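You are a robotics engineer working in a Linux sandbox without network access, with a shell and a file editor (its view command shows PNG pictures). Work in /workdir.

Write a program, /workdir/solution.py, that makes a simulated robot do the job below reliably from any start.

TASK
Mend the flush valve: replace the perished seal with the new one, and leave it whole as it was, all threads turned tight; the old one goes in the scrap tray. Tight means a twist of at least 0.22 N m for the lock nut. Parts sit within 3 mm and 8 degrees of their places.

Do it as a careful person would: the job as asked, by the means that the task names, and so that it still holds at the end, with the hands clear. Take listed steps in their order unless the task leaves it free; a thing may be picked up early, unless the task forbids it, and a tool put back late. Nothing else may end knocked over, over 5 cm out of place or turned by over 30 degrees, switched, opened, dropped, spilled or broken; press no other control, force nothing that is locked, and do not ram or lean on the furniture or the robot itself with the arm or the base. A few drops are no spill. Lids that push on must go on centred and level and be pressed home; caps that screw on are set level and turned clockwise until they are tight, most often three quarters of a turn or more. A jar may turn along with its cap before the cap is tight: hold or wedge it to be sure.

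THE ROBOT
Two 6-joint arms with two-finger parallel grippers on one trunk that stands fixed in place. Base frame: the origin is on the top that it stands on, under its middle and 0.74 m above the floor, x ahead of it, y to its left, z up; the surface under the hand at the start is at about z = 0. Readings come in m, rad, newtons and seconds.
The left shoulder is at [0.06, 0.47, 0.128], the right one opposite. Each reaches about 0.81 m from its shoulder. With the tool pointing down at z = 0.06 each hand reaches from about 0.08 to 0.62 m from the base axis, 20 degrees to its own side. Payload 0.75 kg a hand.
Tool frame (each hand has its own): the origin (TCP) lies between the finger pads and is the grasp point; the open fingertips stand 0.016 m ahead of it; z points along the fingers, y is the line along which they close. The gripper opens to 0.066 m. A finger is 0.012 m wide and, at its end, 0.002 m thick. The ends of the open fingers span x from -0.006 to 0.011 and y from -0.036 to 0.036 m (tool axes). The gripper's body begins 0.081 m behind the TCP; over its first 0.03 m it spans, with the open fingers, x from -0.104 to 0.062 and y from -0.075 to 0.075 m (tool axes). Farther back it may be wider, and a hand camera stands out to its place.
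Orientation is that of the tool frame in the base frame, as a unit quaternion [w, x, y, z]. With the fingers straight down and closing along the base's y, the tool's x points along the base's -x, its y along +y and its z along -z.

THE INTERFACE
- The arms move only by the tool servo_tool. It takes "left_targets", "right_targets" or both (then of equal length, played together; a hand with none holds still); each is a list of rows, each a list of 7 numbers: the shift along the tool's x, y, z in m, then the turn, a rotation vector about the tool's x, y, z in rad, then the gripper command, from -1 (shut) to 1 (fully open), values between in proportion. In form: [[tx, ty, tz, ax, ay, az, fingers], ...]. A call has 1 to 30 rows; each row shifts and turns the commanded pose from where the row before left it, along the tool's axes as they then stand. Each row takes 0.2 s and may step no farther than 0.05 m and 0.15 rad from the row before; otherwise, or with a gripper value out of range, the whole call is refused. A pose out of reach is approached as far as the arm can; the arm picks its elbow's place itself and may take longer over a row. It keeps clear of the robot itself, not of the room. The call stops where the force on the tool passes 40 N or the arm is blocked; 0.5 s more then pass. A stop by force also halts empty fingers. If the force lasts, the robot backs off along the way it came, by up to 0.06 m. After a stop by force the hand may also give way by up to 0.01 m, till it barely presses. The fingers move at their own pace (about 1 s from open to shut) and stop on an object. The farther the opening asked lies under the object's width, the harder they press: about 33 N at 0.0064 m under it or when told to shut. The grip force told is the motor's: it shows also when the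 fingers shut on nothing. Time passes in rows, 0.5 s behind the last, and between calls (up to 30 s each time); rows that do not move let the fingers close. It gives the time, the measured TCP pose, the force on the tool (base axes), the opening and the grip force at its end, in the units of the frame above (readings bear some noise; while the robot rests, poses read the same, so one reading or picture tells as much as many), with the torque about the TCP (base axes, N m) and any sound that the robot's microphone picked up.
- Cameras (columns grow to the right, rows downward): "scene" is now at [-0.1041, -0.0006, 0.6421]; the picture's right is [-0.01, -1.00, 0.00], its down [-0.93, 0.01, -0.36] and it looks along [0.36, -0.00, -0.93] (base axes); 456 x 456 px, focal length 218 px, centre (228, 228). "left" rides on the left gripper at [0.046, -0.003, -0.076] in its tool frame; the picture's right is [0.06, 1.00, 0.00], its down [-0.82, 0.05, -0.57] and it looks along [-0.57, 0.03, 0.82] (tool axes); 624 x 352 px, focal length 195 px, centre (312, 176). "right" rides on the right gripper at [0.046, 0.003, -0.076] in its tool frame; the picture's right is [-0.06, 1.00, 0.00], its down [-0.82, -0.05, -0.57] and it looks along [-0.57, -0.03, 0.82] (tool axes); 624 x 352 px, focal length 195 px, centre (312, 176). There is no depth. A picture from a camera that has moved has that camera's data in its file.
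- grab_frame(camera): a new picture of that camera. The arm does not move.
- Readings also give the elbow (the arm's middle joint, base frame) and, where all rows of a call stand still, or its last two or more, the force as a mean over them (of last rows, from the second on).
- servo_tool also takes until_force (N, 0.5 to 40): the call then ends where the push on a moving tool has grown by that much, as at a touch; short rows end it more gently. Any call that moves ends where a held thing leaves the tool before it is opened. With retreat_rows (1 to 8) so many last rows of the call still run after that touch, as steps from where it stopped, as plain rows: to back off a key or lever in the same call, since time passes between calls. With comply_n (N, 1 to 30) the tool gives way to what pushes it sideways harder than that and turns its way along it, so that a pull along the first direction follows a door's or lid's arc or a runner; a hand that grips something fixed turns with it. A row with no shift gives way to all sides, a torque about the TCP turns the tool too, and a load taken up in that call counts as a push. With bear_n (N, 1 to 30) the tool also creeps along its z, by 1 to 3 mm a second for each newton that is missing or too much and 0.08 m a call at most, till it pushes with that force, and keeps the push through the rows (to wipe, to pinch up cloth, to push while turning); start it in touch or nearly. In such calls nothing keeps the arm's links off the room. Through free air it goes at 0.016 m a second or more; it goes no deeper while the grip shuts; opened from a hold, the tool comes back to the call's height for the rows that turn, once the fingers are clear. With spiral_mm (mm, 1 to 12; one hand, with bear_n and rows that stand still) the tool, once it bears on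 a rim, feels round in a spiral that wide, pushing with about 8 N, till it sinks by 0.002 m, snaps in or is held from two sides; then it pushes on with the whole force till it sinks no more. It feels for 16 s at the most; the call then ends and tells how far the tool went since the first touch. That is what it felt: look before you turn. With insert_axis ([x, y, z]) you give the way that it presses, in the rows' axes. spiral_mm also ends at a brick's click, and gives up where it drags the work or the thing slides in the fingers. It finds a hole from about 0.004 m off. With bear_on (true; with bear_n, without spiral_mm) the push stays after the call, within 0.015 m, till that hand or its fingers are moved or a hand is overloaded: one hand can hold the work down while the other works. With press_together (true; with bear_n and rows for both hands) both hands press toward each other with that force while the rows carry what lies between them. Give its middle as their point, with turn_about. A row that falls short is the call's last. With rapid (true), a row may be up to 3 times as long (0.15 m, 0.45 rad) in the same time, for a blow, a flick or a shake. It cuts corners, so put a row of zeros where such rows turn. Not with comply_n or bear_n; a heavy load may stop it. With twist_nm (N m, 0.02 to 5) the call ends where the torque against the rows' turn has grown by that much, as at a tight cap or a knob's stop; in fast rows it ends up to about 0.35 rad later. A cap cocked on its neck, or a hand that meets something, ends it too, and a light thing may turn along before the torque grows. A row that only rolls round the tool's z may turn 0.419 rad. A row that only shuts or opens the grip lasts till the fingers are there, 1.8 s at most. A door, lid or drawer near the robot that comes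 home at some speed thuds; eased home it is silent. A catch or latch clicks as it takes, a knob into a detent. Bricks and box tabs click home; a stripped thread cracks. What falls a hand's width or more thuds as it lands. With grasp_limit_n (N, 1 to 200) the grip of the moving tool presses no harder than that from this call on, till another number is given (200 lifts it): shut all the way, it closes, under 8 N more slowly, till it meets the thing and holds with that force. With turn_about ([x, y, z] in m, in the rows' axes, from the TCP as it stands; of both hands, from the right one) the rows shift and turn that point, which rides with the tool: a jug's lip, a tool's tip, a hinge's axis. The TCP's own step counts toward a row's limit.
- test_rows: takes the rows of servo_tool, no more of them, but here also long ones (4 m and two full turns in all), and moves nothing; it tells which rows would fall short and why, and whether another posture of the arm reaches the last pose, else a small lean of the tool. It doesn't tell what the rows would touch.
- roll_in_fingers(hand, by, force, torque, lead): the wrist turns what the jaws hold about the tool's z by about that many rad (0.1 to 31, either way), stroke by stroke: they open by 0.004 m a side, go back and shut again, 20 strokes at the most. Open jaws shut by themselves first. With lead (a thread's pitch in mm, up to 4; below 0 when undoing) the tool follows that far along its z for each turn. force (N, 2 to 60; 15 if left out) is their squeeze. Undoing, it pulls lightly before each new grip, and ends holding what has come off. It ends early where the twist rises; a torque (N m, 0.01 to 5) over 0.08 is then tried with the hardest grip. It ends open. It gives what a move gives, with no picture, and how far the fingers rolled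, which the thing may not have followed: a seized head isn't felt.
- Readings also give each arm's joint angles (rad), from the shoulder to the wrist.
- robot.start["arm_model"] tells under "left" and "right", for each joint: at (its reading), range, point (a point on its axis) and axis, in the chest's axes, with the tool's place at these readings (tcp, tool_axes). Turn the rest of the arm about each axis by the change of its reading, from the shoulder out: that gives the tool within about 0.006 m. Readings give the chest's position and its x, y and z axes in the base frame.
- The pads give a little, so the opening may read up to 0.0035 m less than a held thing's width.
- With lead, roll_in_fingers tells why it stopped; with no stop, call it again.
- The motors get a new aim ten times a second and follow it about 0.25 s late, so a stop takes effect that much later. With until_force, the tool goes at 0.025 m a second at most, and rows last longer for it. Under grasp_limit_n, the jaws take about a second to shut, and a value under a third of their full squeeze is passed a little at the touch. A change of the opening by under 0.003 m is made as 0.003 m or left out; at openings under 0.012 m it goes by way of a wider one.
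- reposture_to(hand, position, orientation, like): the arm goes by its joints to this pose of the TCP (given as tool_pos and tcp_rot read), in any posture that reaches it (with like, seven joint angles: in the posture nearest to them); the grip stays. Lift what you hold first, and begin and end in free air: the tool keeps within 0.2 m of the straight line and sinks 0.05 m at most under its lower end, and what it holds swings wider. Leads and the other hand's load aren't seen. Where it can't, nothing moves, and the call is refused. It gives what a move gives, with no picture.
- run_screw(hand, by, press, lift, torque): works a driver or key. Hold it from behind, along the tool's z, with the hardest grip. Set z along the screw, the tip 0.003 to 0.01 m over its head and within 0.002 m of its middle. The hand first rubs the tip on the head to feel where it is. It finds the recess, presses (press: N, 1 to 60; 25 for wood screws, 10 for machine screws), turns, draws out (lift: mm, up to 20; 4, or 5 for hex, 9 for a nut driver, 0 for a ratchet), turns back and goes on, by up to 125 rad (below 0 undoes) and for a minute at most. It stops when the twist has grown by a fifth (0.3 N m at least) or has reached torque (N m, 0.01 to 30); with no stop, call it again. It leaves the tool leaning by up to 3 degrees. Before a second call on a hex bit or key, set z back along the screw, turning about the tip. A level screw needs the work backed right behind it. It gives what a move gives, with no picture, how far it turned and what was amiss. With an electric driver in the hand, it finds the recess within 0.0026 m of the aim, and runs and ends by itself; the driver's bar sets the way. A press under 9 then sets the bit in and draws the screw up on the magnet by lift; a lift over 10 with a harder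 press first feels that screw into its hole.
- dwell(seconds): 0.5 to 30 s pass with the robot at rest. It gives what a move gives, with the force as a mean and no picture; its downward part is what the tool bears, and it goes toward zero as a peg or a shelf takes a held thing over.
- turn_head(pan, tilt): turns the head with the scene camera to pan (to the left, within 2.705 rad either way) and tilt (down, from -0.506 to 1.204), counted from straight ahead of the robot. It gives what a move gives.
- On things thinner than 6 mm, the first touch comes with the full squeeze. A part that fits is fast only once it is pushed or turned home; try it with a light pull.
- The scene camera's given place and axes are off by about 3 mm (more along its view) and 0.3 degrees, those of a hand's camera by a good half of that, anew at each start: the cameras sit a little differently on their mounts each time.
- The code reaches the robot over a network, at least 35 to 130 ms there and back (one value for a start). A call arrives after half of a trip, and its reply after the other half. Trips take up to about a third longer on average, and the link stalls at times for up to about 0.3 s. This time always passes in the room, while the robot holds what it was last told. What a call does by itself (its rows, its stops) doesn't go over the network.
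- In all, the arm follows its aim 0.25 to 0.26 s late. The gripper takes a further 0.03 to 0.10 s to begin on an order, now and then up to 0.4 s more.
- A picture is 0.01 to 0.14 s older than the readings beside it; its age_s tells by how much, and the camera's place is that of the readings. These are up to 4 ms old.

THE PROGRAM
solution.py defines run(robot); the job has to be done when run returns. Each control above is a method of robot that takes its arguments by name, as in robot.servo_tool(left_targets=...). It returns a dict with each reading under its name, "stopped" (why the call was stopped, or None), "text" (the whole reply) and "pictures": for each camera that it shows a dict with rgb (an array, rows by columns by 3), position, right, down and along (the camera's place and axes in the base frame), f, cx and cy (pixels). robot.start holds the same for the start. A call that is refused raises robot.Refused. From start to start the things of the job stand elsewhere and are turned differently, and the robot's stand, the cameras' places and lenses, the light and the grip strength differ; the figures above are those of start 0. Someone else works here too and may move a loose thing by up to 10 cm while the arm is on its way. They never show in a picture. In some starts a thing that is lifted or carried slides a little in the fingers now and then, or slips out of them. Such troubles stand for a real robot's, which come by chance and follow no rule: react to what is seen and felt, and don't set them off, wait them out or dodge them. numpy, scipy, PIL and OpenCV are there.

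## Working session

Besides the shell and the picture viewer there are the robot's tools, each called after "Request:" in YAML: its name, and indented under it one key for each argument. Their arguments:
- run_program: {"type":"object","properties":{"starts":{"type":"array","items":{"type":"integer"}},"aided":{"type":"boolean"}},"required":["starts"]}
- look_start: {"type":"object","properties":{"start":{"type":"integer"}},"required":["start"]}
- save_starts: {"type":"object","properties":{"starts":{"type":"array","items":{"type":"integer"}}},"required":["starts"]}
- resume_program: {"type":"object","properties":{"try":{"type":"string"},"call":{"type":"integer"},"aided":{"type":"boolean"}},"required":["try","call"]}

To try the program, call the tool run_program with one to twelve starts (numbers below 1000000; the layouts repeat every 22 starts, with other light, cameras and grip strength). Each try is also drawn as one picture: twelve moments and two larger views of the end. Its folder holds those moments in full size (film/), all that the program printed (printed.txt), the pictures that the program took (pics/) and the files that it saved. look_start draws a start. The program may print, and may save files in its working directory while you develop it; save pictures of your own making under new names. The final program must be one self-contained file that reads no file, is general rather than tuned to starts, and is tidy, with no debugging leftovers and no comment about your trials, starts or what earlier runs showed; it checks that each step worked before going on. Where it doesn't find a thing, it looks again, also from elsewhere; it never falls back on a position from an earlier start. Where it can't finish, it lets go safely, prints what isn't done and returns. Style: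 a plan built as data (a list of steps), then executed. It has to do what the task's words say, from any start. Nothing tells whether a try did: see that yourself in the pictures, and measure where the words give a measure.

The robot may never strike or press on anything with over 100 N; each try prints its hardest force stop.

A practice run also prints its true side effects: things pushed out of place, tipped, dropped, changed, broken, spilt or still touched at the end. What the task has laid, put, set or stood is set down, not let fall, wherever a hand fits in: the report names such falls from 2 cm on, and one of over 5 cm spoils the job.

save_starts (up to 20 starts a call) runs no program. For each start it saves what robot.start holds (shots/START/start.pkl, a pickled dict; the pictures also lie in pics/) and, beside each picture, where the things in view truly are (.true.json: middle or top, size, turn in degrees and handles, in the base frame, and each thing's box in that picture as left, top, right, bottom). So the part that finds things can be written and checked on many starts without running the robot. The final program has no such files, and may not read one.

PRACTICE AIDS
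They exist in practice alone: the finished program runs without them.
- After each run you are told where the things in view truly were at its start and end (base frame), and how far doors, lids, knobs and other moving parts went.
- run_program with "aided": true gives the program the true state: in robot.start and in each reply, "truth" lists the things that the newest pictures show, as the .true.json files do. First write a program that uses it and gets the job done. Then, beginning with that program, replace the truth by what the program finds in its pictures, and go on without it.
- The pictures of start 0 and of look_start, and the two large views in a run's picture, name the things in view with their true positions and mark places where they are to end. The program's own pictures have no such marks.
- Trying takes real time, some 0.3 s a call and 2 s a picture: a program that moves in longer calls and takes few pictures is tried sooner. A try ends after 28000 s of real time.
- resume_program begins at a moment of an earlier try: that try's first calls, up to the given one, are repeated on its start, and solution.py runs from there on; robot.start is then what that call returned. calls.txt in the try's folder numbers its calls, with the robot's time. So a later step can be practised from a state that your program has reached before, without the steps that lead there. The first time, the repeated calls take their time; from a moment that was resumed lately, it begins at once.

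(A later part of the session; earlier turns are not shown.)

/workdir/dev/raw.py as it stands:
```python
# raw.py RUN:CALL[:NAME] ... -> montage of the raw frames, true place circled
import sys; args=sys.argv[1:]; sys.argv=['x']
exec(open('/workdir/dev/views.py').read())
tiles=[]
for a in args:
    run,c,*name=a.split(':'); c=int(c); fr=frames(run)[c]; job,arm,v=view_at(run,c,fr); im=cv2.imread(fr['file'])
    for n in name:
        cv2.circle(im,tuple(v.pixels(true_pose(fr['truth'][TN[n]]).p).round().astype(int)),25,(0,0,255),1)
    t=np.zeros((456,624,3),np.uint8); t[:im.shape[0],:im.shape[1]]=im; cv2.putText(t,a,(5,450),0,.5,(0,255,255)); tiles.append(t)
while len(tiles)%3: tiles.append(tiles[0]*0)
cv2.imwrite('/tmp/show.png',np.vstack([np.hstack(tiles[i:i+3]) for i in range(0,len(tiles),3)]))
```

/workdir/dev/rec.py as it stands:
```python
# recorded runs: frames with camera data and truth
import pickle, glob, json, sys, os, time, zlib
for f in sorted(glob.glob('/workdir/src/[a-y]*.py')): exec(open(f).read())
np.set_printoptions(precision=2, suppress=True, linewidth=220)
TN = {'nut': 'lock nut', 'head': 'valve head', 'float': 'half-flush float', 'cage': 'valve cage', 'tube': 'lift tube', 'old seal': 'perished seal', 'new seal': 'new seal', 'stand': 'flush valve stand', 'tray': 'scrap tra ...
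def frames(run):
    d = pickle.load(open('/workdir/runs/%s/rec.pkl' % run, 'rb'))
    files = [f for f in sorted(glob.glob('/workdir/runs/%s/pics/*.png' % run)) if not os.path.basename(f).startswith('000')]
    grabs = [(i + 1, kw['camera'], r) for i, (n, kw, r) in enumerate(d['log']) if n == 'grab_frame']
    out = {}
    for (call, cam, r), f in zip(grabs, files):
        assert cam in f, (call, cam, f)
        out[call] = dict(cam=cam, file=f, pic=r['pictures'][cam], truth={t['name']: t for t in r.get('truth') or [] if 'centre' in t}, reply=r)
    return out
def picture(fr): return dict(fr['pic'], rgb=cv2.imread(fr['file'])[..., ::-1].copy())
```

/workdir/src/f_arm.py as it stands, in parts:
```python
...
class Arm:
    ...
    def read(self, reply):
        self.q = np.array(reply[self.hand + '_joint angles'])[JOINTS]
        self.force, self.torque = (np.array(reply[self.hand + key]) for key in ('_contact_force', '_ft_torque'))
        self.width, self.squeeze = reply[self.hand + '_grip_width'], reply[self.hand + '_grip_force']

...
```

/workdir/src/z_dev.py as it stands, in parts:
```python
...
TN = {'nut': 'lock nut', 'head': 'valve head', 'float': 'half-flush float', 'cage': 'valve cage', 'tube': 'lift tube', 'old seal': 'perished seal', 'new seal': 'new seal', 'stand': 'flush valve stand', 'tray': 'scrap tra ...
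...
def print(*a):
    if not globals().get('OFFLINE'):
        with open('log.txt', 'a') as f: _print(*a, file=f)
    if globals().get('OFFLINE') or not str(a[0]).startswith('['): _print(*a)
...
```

View /workdir/runs/015_start5/film.png

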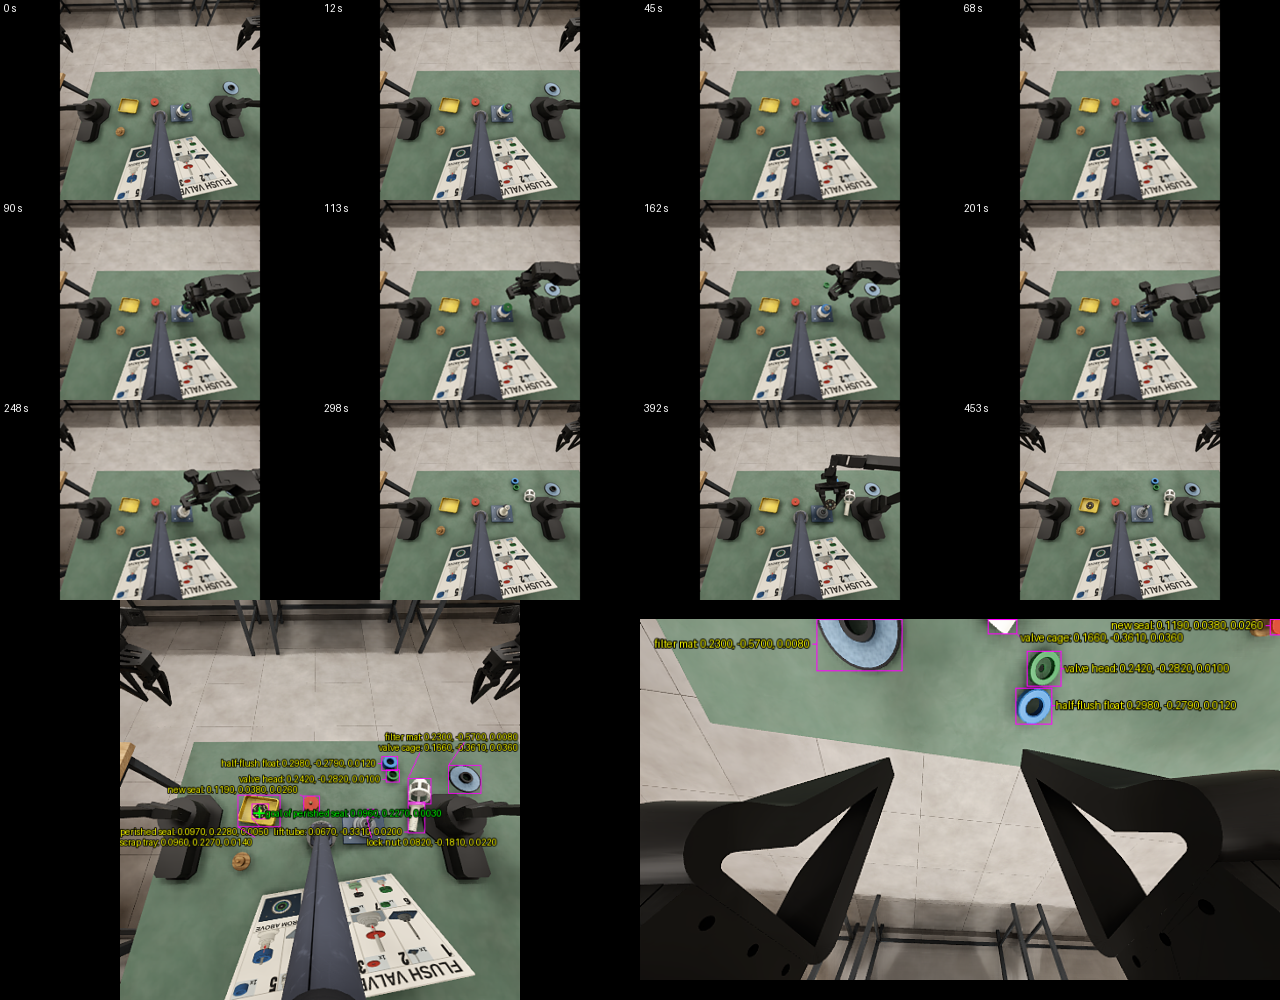

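```bash
cd /workdir; grep -l "slipped out" runs/*/log.txt runs/*/printed.txt; ls runs | wc -l; ls runs | cut -c1-3 | uniq -c | tr '\n' ' '; for r in 013_start2 013_start8 014_start107 014_start117; do f=runs/$r/log.txt; [ -f $f ] || f=runs/$r/printed.txt; echo "== $r"; grep -B7 -A1 -m2 "slipped out" $f | cut -c1-170; done
```

```text
runs/012_start20/log.txt
runs/012_start3/log.txt
runs/013_start8/log.txt
runs/014_start107/log.txt
runs/014_start117/log.txt
runs/015_start8/log.txt
runs/012_start20/printed.txt
runs/012_start3/printed.txt
runs/013_start8/printed.txt
runs/014_start107/printed.txt
runs/014_start117/printed.txt
runs/015_start8/printed.txt
53
      1 003       1 004       3 005       1 006       1 007       1 008       4 009       3 010       2 011       6 012      12 013      12 014       6 015 == 013_start2
== 013_start8
[119 166s]   move [  37.7 -149.3  141.7] miss [0.9 3.  0.5] F [-0.6  1.   3.4] 
[120 -1s]   sight stand True ov0.90 sh0.55 su4 n533 moved [0.8 0.  0.7] [  38.3 -149.    -0.3] y3 t0.3 T(35 -150 0 y90 t0)
[121 168s]   move [  38.3 -149.1  116.7] miss [0.4 0.6 0.5] F [-0.7  0.5  2.1] 
[122 -1s]   sight stand True ov0.91 sh0.54 su5 n450 moved [0.  0.5 0.4] [  38.4 -148.4   -0.3] y3 t0.3 T(35 -150 0 y90 t0)
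[122 -1s]   settle 0 calls [ 0.5 -0.   0.2] -> [ 0.5 -0.   0.2] lean [ 0.5 -0.4 -9.6]
[123 170s]   take cage w 0.0455 gf 33.0 F [-0.2  1.9  5.6] T [-17.  -8.  -8.]
[124 172s] STOPPED stopped in row 2 (right hand): the held thing left the tool; the commanded pose is now the measured one
While trying to take off the cage: the cage slipped out of the fingers.
[124 172s] RECOVER cage snapshot 100
== 014_start107
[333 418s]   move [ 411.  -276.   108.1] miss [-0.6  1.2 -1. ] F [ 0.8 -0.1  2.7] 
[334 -1s]   sight cage True ov0.92 sh0.78 su2 n183 moved [-0.   0.2 -0.3] [ 411.  -276.     0.1] y-52 t0.2 T(410 -282 0 y43 t0)
[335 420s]   move [ 411.  -276.    83.1] miss [-0.2 -0.3  0.2] F [1.4 0.2 3.1] 
[336 -1s]   sight cage True ov0.94 sh0.77 su1 n178 moved [-0.2 -0.2  0.2] [ 410.9 -276.1    0.1] y-52 t0.3 T(410 -282 0 y43 t0)
[336 -1s]   settle 0 calls [ 0. -0.  0.] -> [ 0. -0.  0.] lean [ 1.3  0.6 -0.7]
[337 422s]   take cage w 0.0456 gf 32.3 F [0.  0.  4.2] T [4. 1. 2.]
[338 424s] STOPPED stopped in row 4 (right hand): the held thing left the tool; the commanded pose is now the measured one
While trying to put on the cage: the cage slipped out of the fingers.
[338 424s] RECOVER cage snapshot 102
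== 014_start117
[117 157s]   move [  35.5 -150.3  155.3] miss [-0.3  0.1 -0.9] F [-0.4  0.2 -4.1] foot 134.2
[118 -1s]   load float ov0.51 sh0.31 su10 n97 grip [ 0.6 -0.3 19.4] [-4.3 -0.7] [  34.8 -150.8  135. ] y0 t4.4 T(35 -150 134 y90 t0)
[119 160s]   move [  36.3 -149.7  229.9] miss [0.  1.4 1.2] F [-1.8 -0.2 -3.6] foot 211.8
[120 -1s]   load float ov0.37 sh0.20 su12 n100 grip [ 0.  -0.4 20.7] [0.3 0.2] [  36.5 -148.7  210.5] y0 t0.4 T(35 -148 211 y90 t0)
[121 162s]   move [  36.4 -148.3  261.2] miss [-0.6 -0.6 -1.6] F [ 1.4 -5.2 -4.4] foot 239.0
[122 -1s]   load float ov0.99 sh0.68 su0 n105 grip [-0.  -0.4 20.7] [0.3 0.2] [  35.9 -149.3  238.9] y0 t0.4 T(35 -148 239 y91 t0)
[123 165s] STOPPED stopped in row 13 (right hand): the held thing left the tool; the commanded pose is now the measured one
While trying to take off the float: the float slipped out of the fingers.
[123 165s] RECOVER float snapshot 100
```

```bash
cd /workdir; for r in 012_start20 012_start3 015_start8; do f=runs/$r/log.txt; echo "== $r"; grep -B6 -A1 -m1 "slipped out" $f | cut -c1-170; done; grep -h "While" runs/013_start2/printed.txt | cut -c1-150 | head; grep -c . runs/013_start2/printed.txt; grep -h "real" runs/015_start*/log.txt | grep END
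```

```text
== 012_start20
[137 187s]   move [142.1 -94.1 174.5] miss [2.7 0.5 0.7] F [0.1 0.2 3.5] 
[138 -1s]   sight stand True ov0.94 sh0.71 su6 n535 moved [0.3 0.6 0.5] [142.6 -93.7  -0.2] y7 t0.1 T(137 -96 0 y95 t0)
[139 189s]   move [142.3 -94.4 149.6] miss [-0.7 -1.  -0.6] F [0.8 0.2 3.4] 
[140 -1s]   sight stand True ov0.92 sh0.71 su3 n526 moved [0.5 0.1 0.2] [142.8 -93.6  -0.2] y7 t0.2 T(137 -96 0 y95 t0)
[141 190s]   settle 1 calls [-0.9 -1.  -0.7] -> [-0.4 -0.5 -1.1] lean [ 4.9 -7.8  9.7]
[142 191s]   take tube w 0.0253 gf 28.7 F [-0.4  2.4  0.4] T [-11.   5.   2.]
[143 192s] TROUBLE the tube slipped out of the fingers
Not done: take_off tube - the tube slipped out of the fingers
== 012_start3
[12 13s]   take nut w 0.03 gf 27.0 F [-0.2 -5.4  0.4] T [11. 28. -4.]
[13 14s]   move* [  88.1 -152.6  185.7] miss [0.  0.1 5. ] F [ 0.9  0.9 12.6] foot 173.3
[14 15s]   roll -0.250 {'pace': 0.06} got -0.225 F [-1.1  2.4 11.2] T [-17.   7. -48.] w 0.0302
[15 -1s]   load nut ov0.94 sh0.66 su4 n70 grip [-3.8 -0.4 16.9] [1.9 0.1] [  88.4 -153.5  172.5] y11 t0.7 T(85 -150 173 y90 t0)
[15 -1s]   sight stand True ov0.98 sh0.70 su3 n345 moved [-0.8  0.  -0.5] [  88.2 -153.5   -0.2] y-2 t0.0 T(85 -150 0 y90 t0)
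[17 18s] STOPPED stopped in row 4 (right hand): the held thing left the tool; the commanded pose is now the measured one
[17 18s] TROUBLE the nut slipped out of the fingers
Not done: unscrew nut - the nut slipped out of the fingers
== 015_start8
[241 -1s]   sight tube True ov0.88 sh0.61 su8 n125 moved [-0.2 -0.   0.1] [ 196.6 -256.3   28.1] y-176 t96.3 T(238 -242 -24 y-58 t98)
[242 363s]   settle 1 calls [-0.5  0.9  1.1] -> [ 0.  -0.4  0.2] lean [  3.4 -15.1   2.3]
[243 364s]   take tube tilt -50 w 0.0258 gf 29.6 F [-3.8 -2.9 -0.5] T [ -4. -11.  -3.]
[244 366s]   move [ 277.5 -224.6   53.3] miss [ 0.6  0.5 -2.4] F [-0.2 -0.8 -4.3] foot 56.5
[245 -1s]   load tube ov0.88 sh0.50 su2 n112 grip [64.4  0.4 61. ] [-44.1  -0.2] [ 195.6 -256.5   55. ] y-176 t96.3 T(239 -242 4 y-57 t99)
[246 369s] STOPPED stopped in row 8 (right hand): the held thing left the tool; the commanded pose is now the measured one
While trying to take off the tube: the tube slipped out of the fingers.
[246 369s] RECOVER tube snapshot 111
While trying to put the old seal in the scrap tray: something is in the way of the old seal.
While trying to put the old seal in the scrap tray: something is in the way of the old seal.
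While trying to put the old seal in the scrap tray: the old seal is not where it was.
While trying to put the old seal in the scrap tray: the fingers missed the old seal.
515
[363 503s] END real 1607
[395 692s] END real 2027
[454 778s] END real 2312
[327 446s] END real 1452
[317 453s] END real 1580
[333 486s] END real 1599
```

```bash
cd /workdir; tail -n +96 /tmp/o.txt | grep -vE "search (stand|tray|new seal)|STEP|search_rod|dropped for" | cut -c1-112
```

```text
FAILED take off the tube
[282 375s]   take old seal tilt 42 w 0.0566 gf 29.6 F [ 2.4  3.3 -0.1] T [-7.  3.  7.]
[295 388s] DROPPED old seal from [245.8 -43.5  61.8]
== 5
[83 114s] DROPPED nut from [  90.9 -192.2  197.3]
[90 -1s]   search nut True [ 115.5 -670.3    9.7] y-8 t78.8 T(82 -184 15 y-140 t0)
[92 -1s]   search nut False  
[94 -1s]   search nut True [ 224.2 -572.6    6. ] y-94 t112.0 
While trying to unscrew the nut and take it off: the right hand cannot get at the nut.
FAILED unscrew the nut and take it off
[108 156s]   take head tilt 0 w 0.0438 gf 32.7 F [0.8 0.2 0.7] T [-10.   2.   3.]
[113 160s] DROPPED head from [  96.  -196.3  197.8]
[120 -1s]   search head True [ 251.6 -203.1   14.9] y63 t89.6 T(34 -151 210 y92 t1)
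[122 -1s]   search head False  T(34 -151 210 y92 t1)
[124 -1s]   search head True [ 265.  -212.6    0. ] y63 t0.0 T(34 -151 210 y92 t1)
[133 184s]   take head tilt 0 w 0.0452 gf 30.7 F [ 0.5 -2.6 -0.4] T [6. 1. 8.]
[149 201s]   take float tilt 0 w 0.0536 gf 32.1 F [-0.8  1.4  5.1] T [-21. -10.  -5.]
[154 209s] DROPPED float from [ 258.  -260.6   71.2]
[162 -1s]   search float True [ 190.5 -233.5    0. ] y-0 t0.0 T(35 -151 211 y90 t0)
[164 -1s]   search float True [ 186.6 -233.6    0. ] y0 t0.0 T(35 -151 211 y90 t0)
[171 232s]   take float tilt 0 w 0.0548 gf 31.0 F [-1.1 -1.   5.8] T [ -8. -14.   2.]
[189 254s]   take cage tilt 0 w 0.0461 gf 27.9 F [-0.4 -3.2  0.1] T [7. 5. 0.]
[194 261s] DROPPED cage from [ 138.4 -242.8  173. ]
[201 -1s]   search cage True [ 137.7 -356.9   34.3] y91 t102.4 T(166 -361 -12 y-115 t110)
[203 -1s]   search cage True [ 132.4 -346.6   34.6] y81 t100.0 T(166 -361 -12 y-115 t110)
While trying to take off the cage: the cage is not where it was.
[212 -1s]   search cage False  T(166 -361 -12 y-115 t110)
[215 -1s]   search cage True [ 137.9 -356.9   34.5] y91 t102.7 T(166 -361 -12 y-115 t110)
[217 -1s]   search cage True [ 134.9 -342.    34.2] y78 t100.4 T(166 -361 -12 y-115 t110)
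FAILED take off the cage
[240 335s]   take tube tilt 0 w 0.0255 gf 27.7 F [-0.2 -0.9  3.7] T [-1.  6. -1.]
[245 342s] DROPPED tube from [ 151.9 -252.4  154.5]
[252 -1s]   search tube True [ 120.3 -346.4   31. ] y163 t100.5 T(67 -331 -25 y-98 t98)
[254 -1s]   search tube True [184.8 539.2  21.1] y-33 t88.1 T(67 -331 -25 y-98 t98)
== 8
[76 107s] DROPPED nut from [  62.9 -172.   227.9]
[84 -1s]   search nut True [194.3 571.6  15.3] y42 t84.4 T(76 -183 9 y-97 t90)
[86 -1s]   search nut False  T(76 -183 9 y-97 t90)
[91 -1s]   search nut True [ 223.9 -556.6   21.2] y23 t47.5 T(76 -183 9 y-97 t90)
[93 -1s]   search nut True [ 222.1 -557.    25.4] y157 t107.6 
While trying to unscrew the nut and take it off: the right hand cannot get at the nut.
FAILED unscrew the nut and take it off
[106 162s]   take head tilt 0 w 0.0436 gf 32.8 F [-0.6  1.9  7.4] T [-13.  -3. -11.]
[111 168s] DROPPED head from [ 163.8 -244.9   73.3]
[119 -1s]   search head True [ 150.5 -226.7   17.7] y-5 t94.4 T(150 -232 -5 y173 t90)
[121 -1s]   search head True [ 152.9 -237.3   22. ] y-5 t91.9 T(150 -232 -5 y173 t90)
While trying to take off the head: the head is not where it was.
FAILED take off the head
[151 219s]   take float tilt 0 w 0.0531 gf 32.6 F [-0.9 -1.   4.4] T [-7. -5. -8.]
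[156 226s] DROPPED float from [ 132.1 -213.7  137.5]
[163 -1s]   search float True [ 117.2 -195.3    0. ] y-0 t0.0 T(115 -191 -4 y140 t20)
[165 -1s]   search float True [ 113.3 -189.5   10.6] y-6 t19.4 T(115 -191 -4 y140 t20)
[175 256s]   take float tilt -25 w 0.0543 gf 28.0 F [ 0.3 -0.6 -0.1] T [ 9. -1. -1.]
[193 281s]   take cage tilt 0 w 0.0457 gf 32.3 F [ 0.  -3.4  0.7] T [ 9.  4. -4.]
[198 289s] DROPPED cage from [ 160.  -203.9  184.9]
[205 -1s]   search cage True [  21.6 -318.7    0. ] y-0 t0.0 T(21 -305 0 y-71 t180)
[207 -1s]   search cage True [ 88.9 350.1  46.1] y-37 t95.4 T(21 -305 0 y-71 t180)
While trying to take off the cage: the right hand cannot get at the cage.
FAILED take off the cage
[221 330s]   take tube tilt 0 w 0.0253 gf 28.5 F [1.3 6.  0.6] T [7. 4. 4.]
[226 337s] DROPPED tube from [ 121.8 -189.1  220. ]
[233 -1s]   search tube True [ 192.  -260.3   26. ] y-82 t96.8 T(238 -242 -24 y-58 t98)
[235 -1s]   search tube True [ 195.1 -256.1   30.4] y-168 t95.3 T(238 -242 -24 y-58 t98)
[243 364s]   take tube tilt -50 w 0.0258 gf 29.6 F [-3.8 -2.9 -0.5] T [ -4. -11.  -3.]
[246 369s] STOPPED stopped in row 8 (right hand): the held thing left the tool; the commanded pose is now the me
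== 12
[94 127s] DROPPED nut from [ 185.4 -176.5  134.9]
[101 -1s]   search nut True [269.8 614.4  14.5] y39 t85.5 T(181 -167 15 y-151 t0)
[103 -1s]   search nut True [307.2 662.2  15.2] y58 t92.1 T(181 -167 15 y-151 t0)
While trying to unscrew the nut and take it off: the right hand cannot get at the nut.
FAILED unscrew the nut and take it off
[116 161s]   take head tilt 0 w 0.0437 gf 32.5 F [-0.5 -3.3  0.2] T [  5. -10.   3.]
[121 167s] DROPPED head from [ 265.9 -216.3   71.9]
[129 -1s]   search head True [ 248.7 -194.7    0. ] y-0 t0.0 T(250 -197 0 y69 t0)
[131 -1s]   search head True [ 249.1 -198.6    0. ] y0 t0.0 T(250 -197 0 y69 t0)
[141 191s]   take head tilt 0 w 0.045 gf 30.3 F [ 0.5 -0.4 -0.3] T [0. 5. 4.]
[158 210s]   take float tilt 0 w 0.0533 gf 32.5 F [0.2 1.6 0. ] T [ 7. -9.  0.]
[163 218s] DROPPED float from [ 299.7 -230.5   59.2]
[171 -1s]   search float True [ 273.1 -227.5    0. ] y-0 t0.0 T(275 -230 0 y68 t0)
[173 -1s]   search float True [ 273.1 -232.2    0. ] y-0 t0.0 T(275 -230 0 y68 t0)
[182 241s]   take float tilt 0 w 0.0536 gf 32.7 F [ 3.1  3.4 -1. ] T [-8. 12. -2.]
[198 257s]   take cage tilt 0 w 0.0456 gf 32.3 F [-0.4 -0.6  3.9] T [-1. -9.  9.]
[203 264s] DROPPED cage from [ 193.4 -179.6  249.2]
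[210 -1s]   search cage True [-12.  625.3  16.7] y65 t80.6 T(302 -241 -23 y7 t110)
[212 -1s]   search cage False  T(302 -241 -23 y7 t110)
[223 -1s]   search cage True [ 516.6 -640.4   45.1] y16 t99.7 T(302 -241 -23 y7 t110)
[232 -1s]   search cage True [ 289.  -241.1   34. ] y-25 t101.6 T(302 -241 -23 y7 t110)
While trying to take off the cage: the cage was not found.
[244 -1s]   search cage True [-12.3 618.6  18.7] y66 t80.8 T(302 -241 -23 y7 t110)
[257 -1s]   search cage True [ 516.2 -646.3   45.2] y15 t99.0 T(302 -241 -23 y7 t110)
[266 -1s]   search cage True [  97.6 -136.6    2.7] y0 t21.1 T(302 -241 -23 y7 t110)
[271 -1s]   search cage True [131.7 561.5  40.5] y77 t87.9 T(302 -241 -23 y7 t110)
While trying to take off the cage: the right hand cannot get at the cage.
FAILED take off the cage
[283 478s]   take tube tilt 0 w 0.0254 gf 28.3 F [0.9 3.7 2. ] T [-5.  5.  3.]
[288 485s] DROPPED tube from [ 187.  -166.1  264.7]
== 16
[111 154s] DROPPED nut from [  68.6 -177.5  215.8]
[119 -1s]   search nut True [193.4 562.7  14.1] y40 t85.8 T(72 -196 15 y-58 t180)
[121 -1s]   search nut False  T(72 -196 15 y-58 t180)
[126 -1s]   search nut True [ 111.8 -606.6   10.2] y-58 t74.6 T(72 -196 15 y-58 t180)
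[128 -1s]   search nut True [ 230.  -570.1    7.2] y23 t43.7 
[130 -1s]   search nut False  
[133 -1s]   search nut True [ 102.1 -651.7   17.4] y1 t59.9 
[137 -1s]   search nut True [ 204.6 -565.2   17.7] y-89 t103.6 
[139 -1s]   search nut True [ 241.2 -587.8    7.8] y-6 t24.3 
[144 -1s]   search nut True [ 100.7 -647.9   20.4] y-0 t60.9 
[148 -1s]   search nut True [ 205.5 -564.7   18.3] y-91 t104.2 
[150 -1s]   search nut True [ 248.5 -580.1   11.5] y10 t26.1 
[155 -1s]   search nut True [193.4 562.   13.7] y42 t83.6 
[162 -1s]   search nut True [ 103.  -635.7   19.6] y-0 t61.4 
[166 -1s]   search nut True [ 202.5 -564.8   24.7] y-164 t112.8 
While trying to unscrew the nut and take it off: the right hand cannot get at the nut.
FAILED unscrew the nut and take it off
[179 308s]   take head tilt 0 w 0.0436 gf 32.6 F [-0.2  3.   0.5] T [-6. -9.  2.]
[184 313s] DROPPED head from [ 131.1 -225.5  106.1]
[192 -1s]   search head False  
While trying to take off the head: the head was not found.
FAILED take off the head
[262 450s]   take float tilt 0 w 0.0532 gf 32.7 F [-0.6  4.   1.8] T [-6.  0. -5.]
[267 456s] DROPPED float from [ 148.1 -233.9   72.3]
[275 -1s]   search float True [ 131.9 -183.6   22.4] y10 t96.0 T(134 -195 -10 y-170 t90)
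[277 -1s]   search float True [ 133.2 -204.4   28.3] y13 t93.9 T(134 -195 -10 y-170 t90)
[278 477s] STOPPED stopped in row 12 (right hand): the force on the tool passed its limit at 46 N (the readings 
While trying to take off the float: the right hand met something on its way.
[286 483s] STOPPED stopped in row 3 (right hand): the force on the tool passed its limit at 51 N (the readings a
While trying to take off the float: the fingers met something beside the float.
[294 490s] STOPPED stopped in row 3 (right hand): the force on the tool passed its limit at 58 N (the readings a
FAILED take off the float
[303 506s]   take cage tilt 0 w 0.0459 gf 32.8 F [-0.3 -0.5 -0.4] T [ 21. -13.  -5.]
[308 514s] DROPPED cage from [  98.1 -199.6  248.7]
```

```bash
cd /workdir; cat > /tmp/t2.py <<'EOF'
import sys; sys.argv=['x']
exec(open('/workdir/dev/views.py').read())
F=frames('015_start5'); print(F[203]['truth'][TN['cage']])
EOF
python3 /tmp/t2.py; python3 dev/raw.py 015_start5:203 015_start0:207 015_start12:232 015_start0:254 015_start8:235 015_start8:207 015_start0:125 015_start8:121 015_start12:98
```

```text
{'name': 'valve cage', 'centre': [0.166, -0.361, 0.036], 'size': [0.071, 0.071, 0.08], 'yaw': -115.0, 'tilt': 110, 'foot_top_z': [-0.012, 0.084]}
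```

View /tmp/show.png

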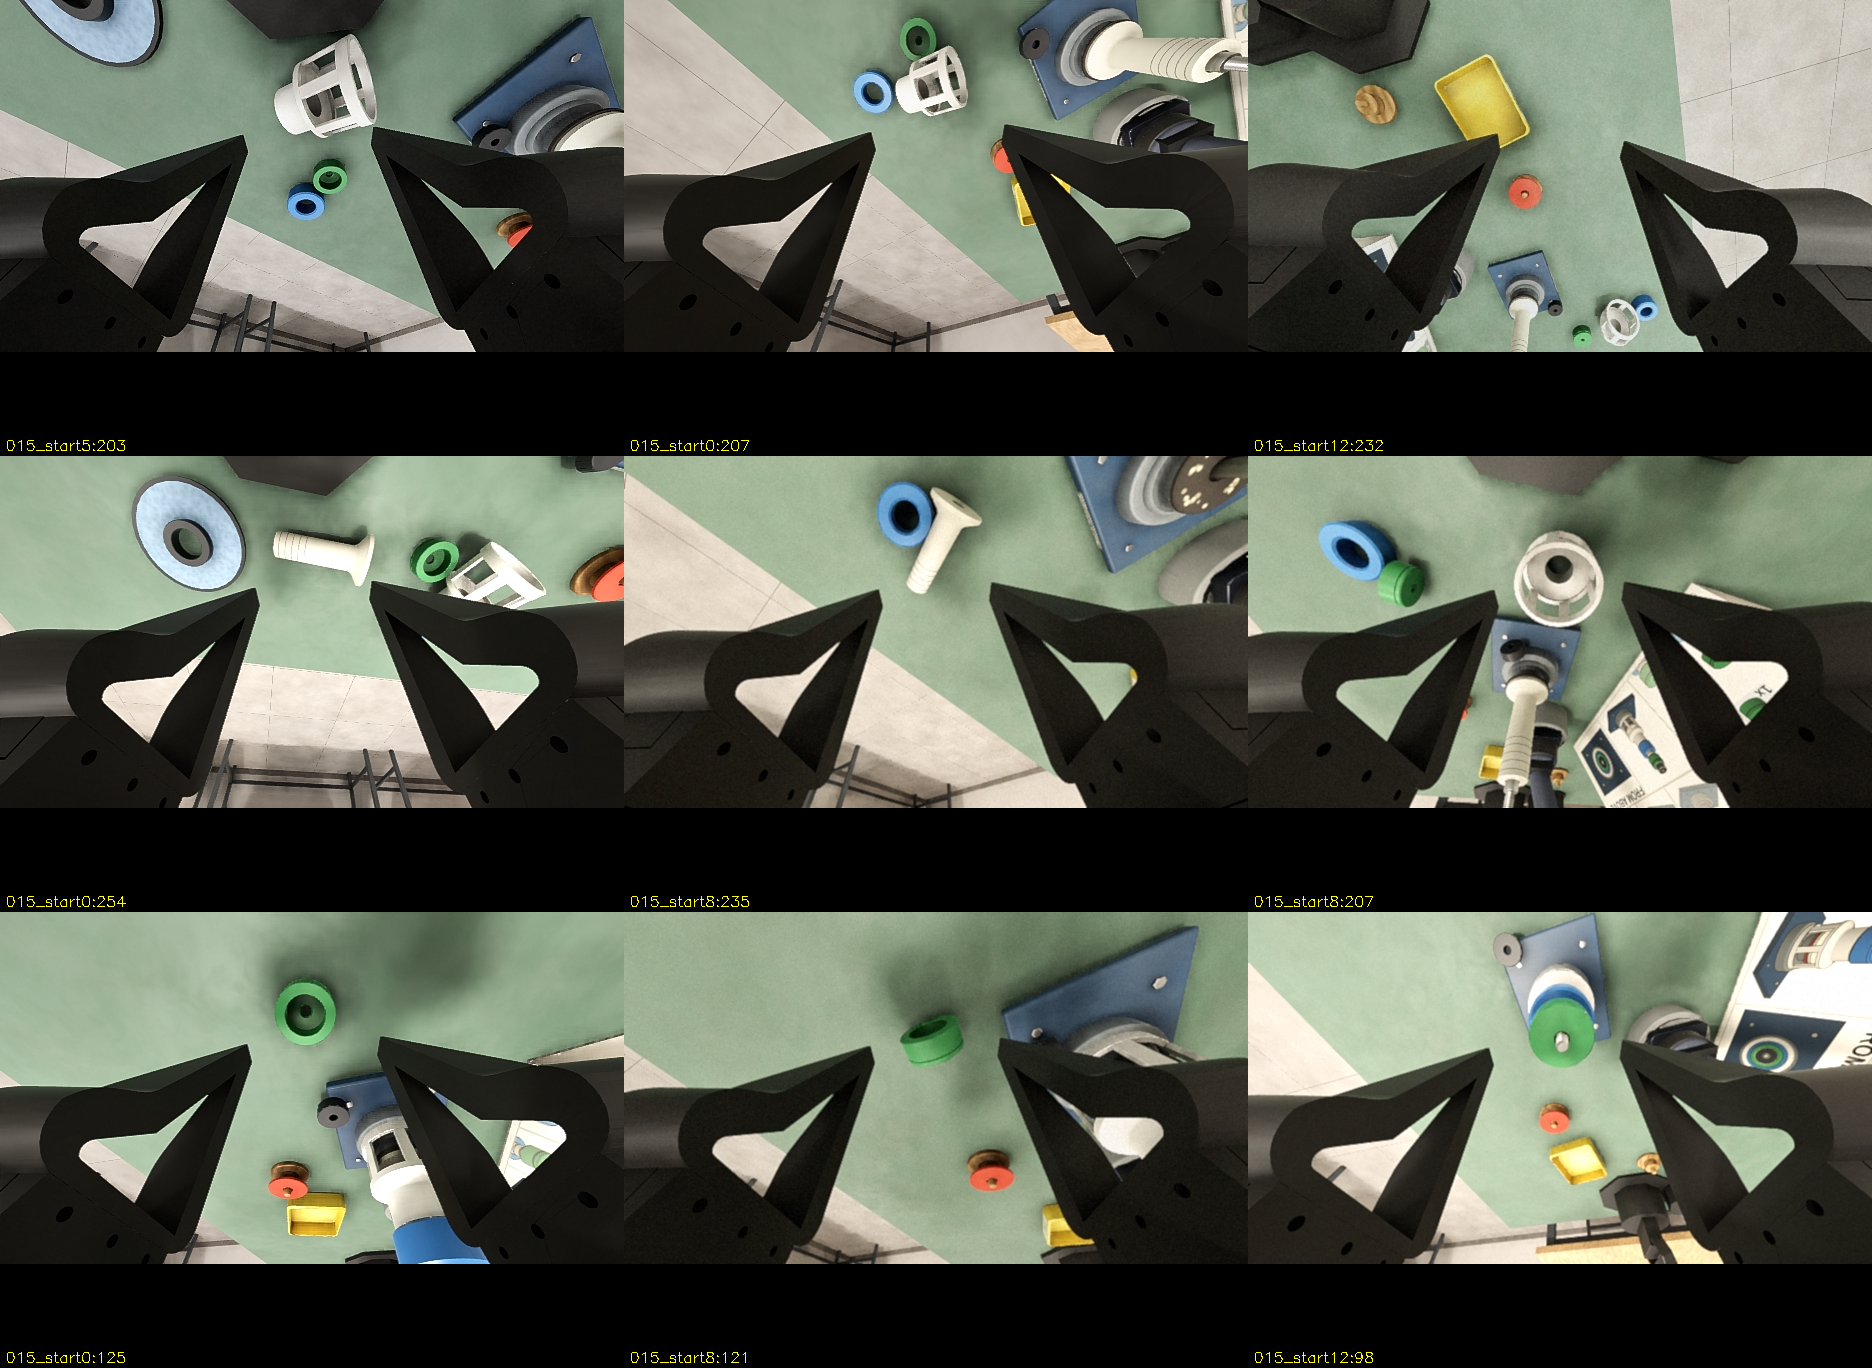

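```bash
cd /workdir; sed -n '/^\[254 /,/fingers missed/p' runs/015_start0/log.txt | cut -c1-175; echo; sed -n '/^\[203 /,/not where/p' runs/015_start5/log.txt | cut -c1-175; echo;  sed -n '/^\[288 /,/FAILED/p' runs/015_start12/log.txt | cut -c1-175 | grep -v move; echo; sed -n '/^\[275 /,/met something/p' runs/015_start16/log.txt | cut -c1-175; echo; sed -n '/^\[119 /,/not where/p' runs/015_start8/log.txt | cut -c1-175
```

```text
[254 -1s]   search tube True [ 213.1 -374.6   25.2] y0 t94.5 T(213 -423 -20 y-157 t98)
[255 378s]   move [ 213.9 -460.4   70. ] miss [-1.7  3.9 -1.8] F [2.  0.5 1.8] 
[256 -1s]   sight tube True ov0.82 sh0.64 su1 n96 moved [-0.5  0.4  0.9] [ 212.6 -374.2   26.1] y1 t98.7 T(213 -423 -20 y-157 t98)
[257 379s]   move [ 214.6 -457.5   46.3] miss [-2.4  0.6 21.8] F [1.8 1.2 2. ] 
[258 -1s]   sight tube True ov0.84 sh0.66 su2 n96 moved [ 0.1 -0.2  0.1] [ 212.8 -374.4   26.2] y1 t98.8 T(213 -423 -20 y-157 t98)
[259 380s]   move [ 214.7 -457.6   21.4] miss [-2.5  0.8 46.7] F [ 2.1 -0.5  0.1] 
[260 -1s]   sight tube True ov0.83 sh0.66 su1 n96 moved [ 0.1 -0.1  0.1] [ 212.8 -374.5   26.2] y1 t98.8 T(213 -423 -20 y-157 t98)
[261 381s]   move [ 214.8 -457.7   21.4] miss [-2.5  0.9 46.7] F [1.9 0.1 1.4] 
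[262 382s]   move [ 214.8 -457.7   21.4] miss [-2.5  0.9 46.7] F [2.2 0.3 1. ] 
[263 383s]   move [ 214.8 -457.7   21.4] miss [-2.5  0.9 46.7] F [1.7 0.9 1.3] 
[264 383s]   move [ 214.8 -457.7   21.4] miss [-2.9  1.  46.4] F [1.7 0.  0.4] 
[265 384s]   move [ 214.8 -457.7   21.4] miss [-2.9  1.  46.4] F [ 1.4  0.1 -0.3] 
[266 385s]   move [ 214.8 -457.7   21.4] miss [-2.9  1.  46.4] F [1.2 1.4 0.5] 
[266 385s]   settle 6 calls [-2.5  0.9 46.7] -> [-2.9  1.  46.4] lean [214.8 -20.9 298.7]
While trying to take off the tube: the fingers missed the tube.

[203 -1s]   search cage True [ 132.4 -346.6   34.6] y81 t100.0 T(166 -361 -12 y-115 t110)
[204 285s]   move [ 200.1 -378.9   70.7] miss [-0.9  2.9 -1.9] F [0.8 1.1 3.3] 
[205 -1s]   sight cage True ov0.34 sh0.23 su5 n176 moved [-1.4  0.8  1.7] [ 131.1 -345.8   36.2] y91 t106.8 T(166 -361 -12 y-115 t110)
[206 287s]   move [ 196.2 -377.3   46.3] miss [1.6 0.1 0. ] F [ 5.2 -0.4 -2.8] 
[207 -1s]   sight cage False ov0.31 sh0.25 su9 n102 moved [0. 0. 0.] [ 131.1 -345.8   36.2] y91 t106.8 T(166 -361 -12 y-115 t110)
While trying to take off the cage: the cage is not where it was.

[288 485s] SOUND heard: thud
[288 485s] DROPPED tube from [ 187.  -166.1  264.7]
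While trying to take off the tube: the tube was dropped for practice.
[288 485s] RECOVER tube snapshot 108
[292 -1s]   search_rod tube None T(257 -214 -9 y72 t64)
[295 -1s]   search tube True [ 371.9 -233.1   25.1] y-69 t98.7 T(257 -214 -9 y72 t64)
[297 -1s]   search tube False  T(257 -214 -9 y72 t64)
[299 -1s]   search tube True [ 291.3 -234.5   27.6] y53 t84.6 T(257 -214 -9 y72 t64)
[301 -1s]   search tube False  T(257 -214 -9 y72 t64)
[304 -1s]   search tube True [ 372.4 -233.4   25.1] y-66 t97.8 T(257 -214 -9 y72 t64)
[306 -1s]   search tube False  T(257 -214 -9 y72 t64)
[308 -1s]   search tube True [ 291.9 -234.3   29. ] y55 t85.8 T(257 -214 -9 y72 t64)
[310 -1s]   search tube False  T(257 -214 -9 y72 t64)
[313 -1s]   search tube True [ 372.6 -233.7   24.9] y-66 t97.6 T(257 -214 -9 y72 t64)
[315 -1s]   search tube False  T(257 -214 -9 y72 t64)
[317 -1s]   search tube False  T(257 -214 -9 y72 t64)
[320 -1s]   search tube True [ 304.7 -239.5   43.8] y150 t109.0 T(257 -214 -9 y72 t64)
[322 -1s]   search tube True [ 293.8 -232.8   36.7] y63 t90.5 T(257 -214 -9 y72 t64)
[324 -1s]   search tube False  T(257 -214 -9 y72 t64)
[327 -1s]   search tube True [ 372.8 -233.6   24.7] y-66 t97.3 T(257 -214 -9 y72 t64)
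[329 -1s]   search tube False  T(257 -214 -9 y72 t64)
[331 -1s]   search tube True [ 292.2 -234.3   28.2] y53 t84.5 T(257 -214 -9 y72 t64)
[333 -1s]   search tube True [ 366.3 -235.3   12.9] y-63 t96.0 T(257 -214 -9 y72 t64)
While trying to take off the tube: the right hand cannot get at the tube.
[333 -1s] RECOVER tube snapshot 109
While trying to take off the tube: the right hand cannot get at the tube.
[336 604s] RECOVER tube snapshot 110
While trying to take off the tube: the right hand cannot get at the tube.
FAILED take off the tube

[275 -1s]   search float True [ 131.9 -183.6   22.4] y10 t96.0 T(134 -195 -10 y-170 t90)
[276 473s]   move [ 134.  -195.3   94. ] miss [-0.7  0.1  3.8] F [ 0.1 -4.6 -1.4] 
[277 -1s]   search float True [ 133.2 -204.4   28.3] y13 t93.9 T(134 -195 -10 y-170 t90)
[278 477s] STOPPED stopped in row 12 (right hand): the force on the tool passed its limit at 46 N (the readings are from after the stop); the commanded pose is now the measure
[278 477s]   move [ 128.8 -185.3   76.2] miss [-1.2  5.7 23.1] F [ 0.6 -1.7 -0.9] 
While trying to take off the float: the right hand met something on its way.

[119 -1s]   search head True [ 150.5 -226.7   17.7] y-5 t94.4 T(150 -232 -5 y173 t90)
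[120 185s]   move [ 149.7 -236.6   90. ] miss [-4.  -0.7  0.8] F [-0.5 -4.7 -0.9] 
[121 -1s]   search head True [ 152.9 -237.3   22. ] y-5 t91.9 T(150 -232 -5 y173 t90)
[122 188s]   move [ 154.4 -219.8   70.6] miss [ 0.8  0.1 -0.9] F [ 0.2 -1.5  1.2] 
[123 -1s]   sight head True ov0.73 sh0.30 su4 n100 moved [-2.  -5.2 -1. ] [ 150.9 -241.7   20.8] y-9 t97.5 T(150 -232 -5 y173 t90)
[124 189s]   move [ 153.6 -224.1   47.7] miss [1.1 3.3 1.5] F [-1.8 -6.3  1.1] 
[125 -1s]   sight head False ov0.45 sh0.22 su5 n100 moved [0. 0. 0.] [ 150.9 -241.7   20.8] y-9 t97.5 T(150 -232 -5 y173 t90)
While trying to take off the head: the head is not where it was.
```

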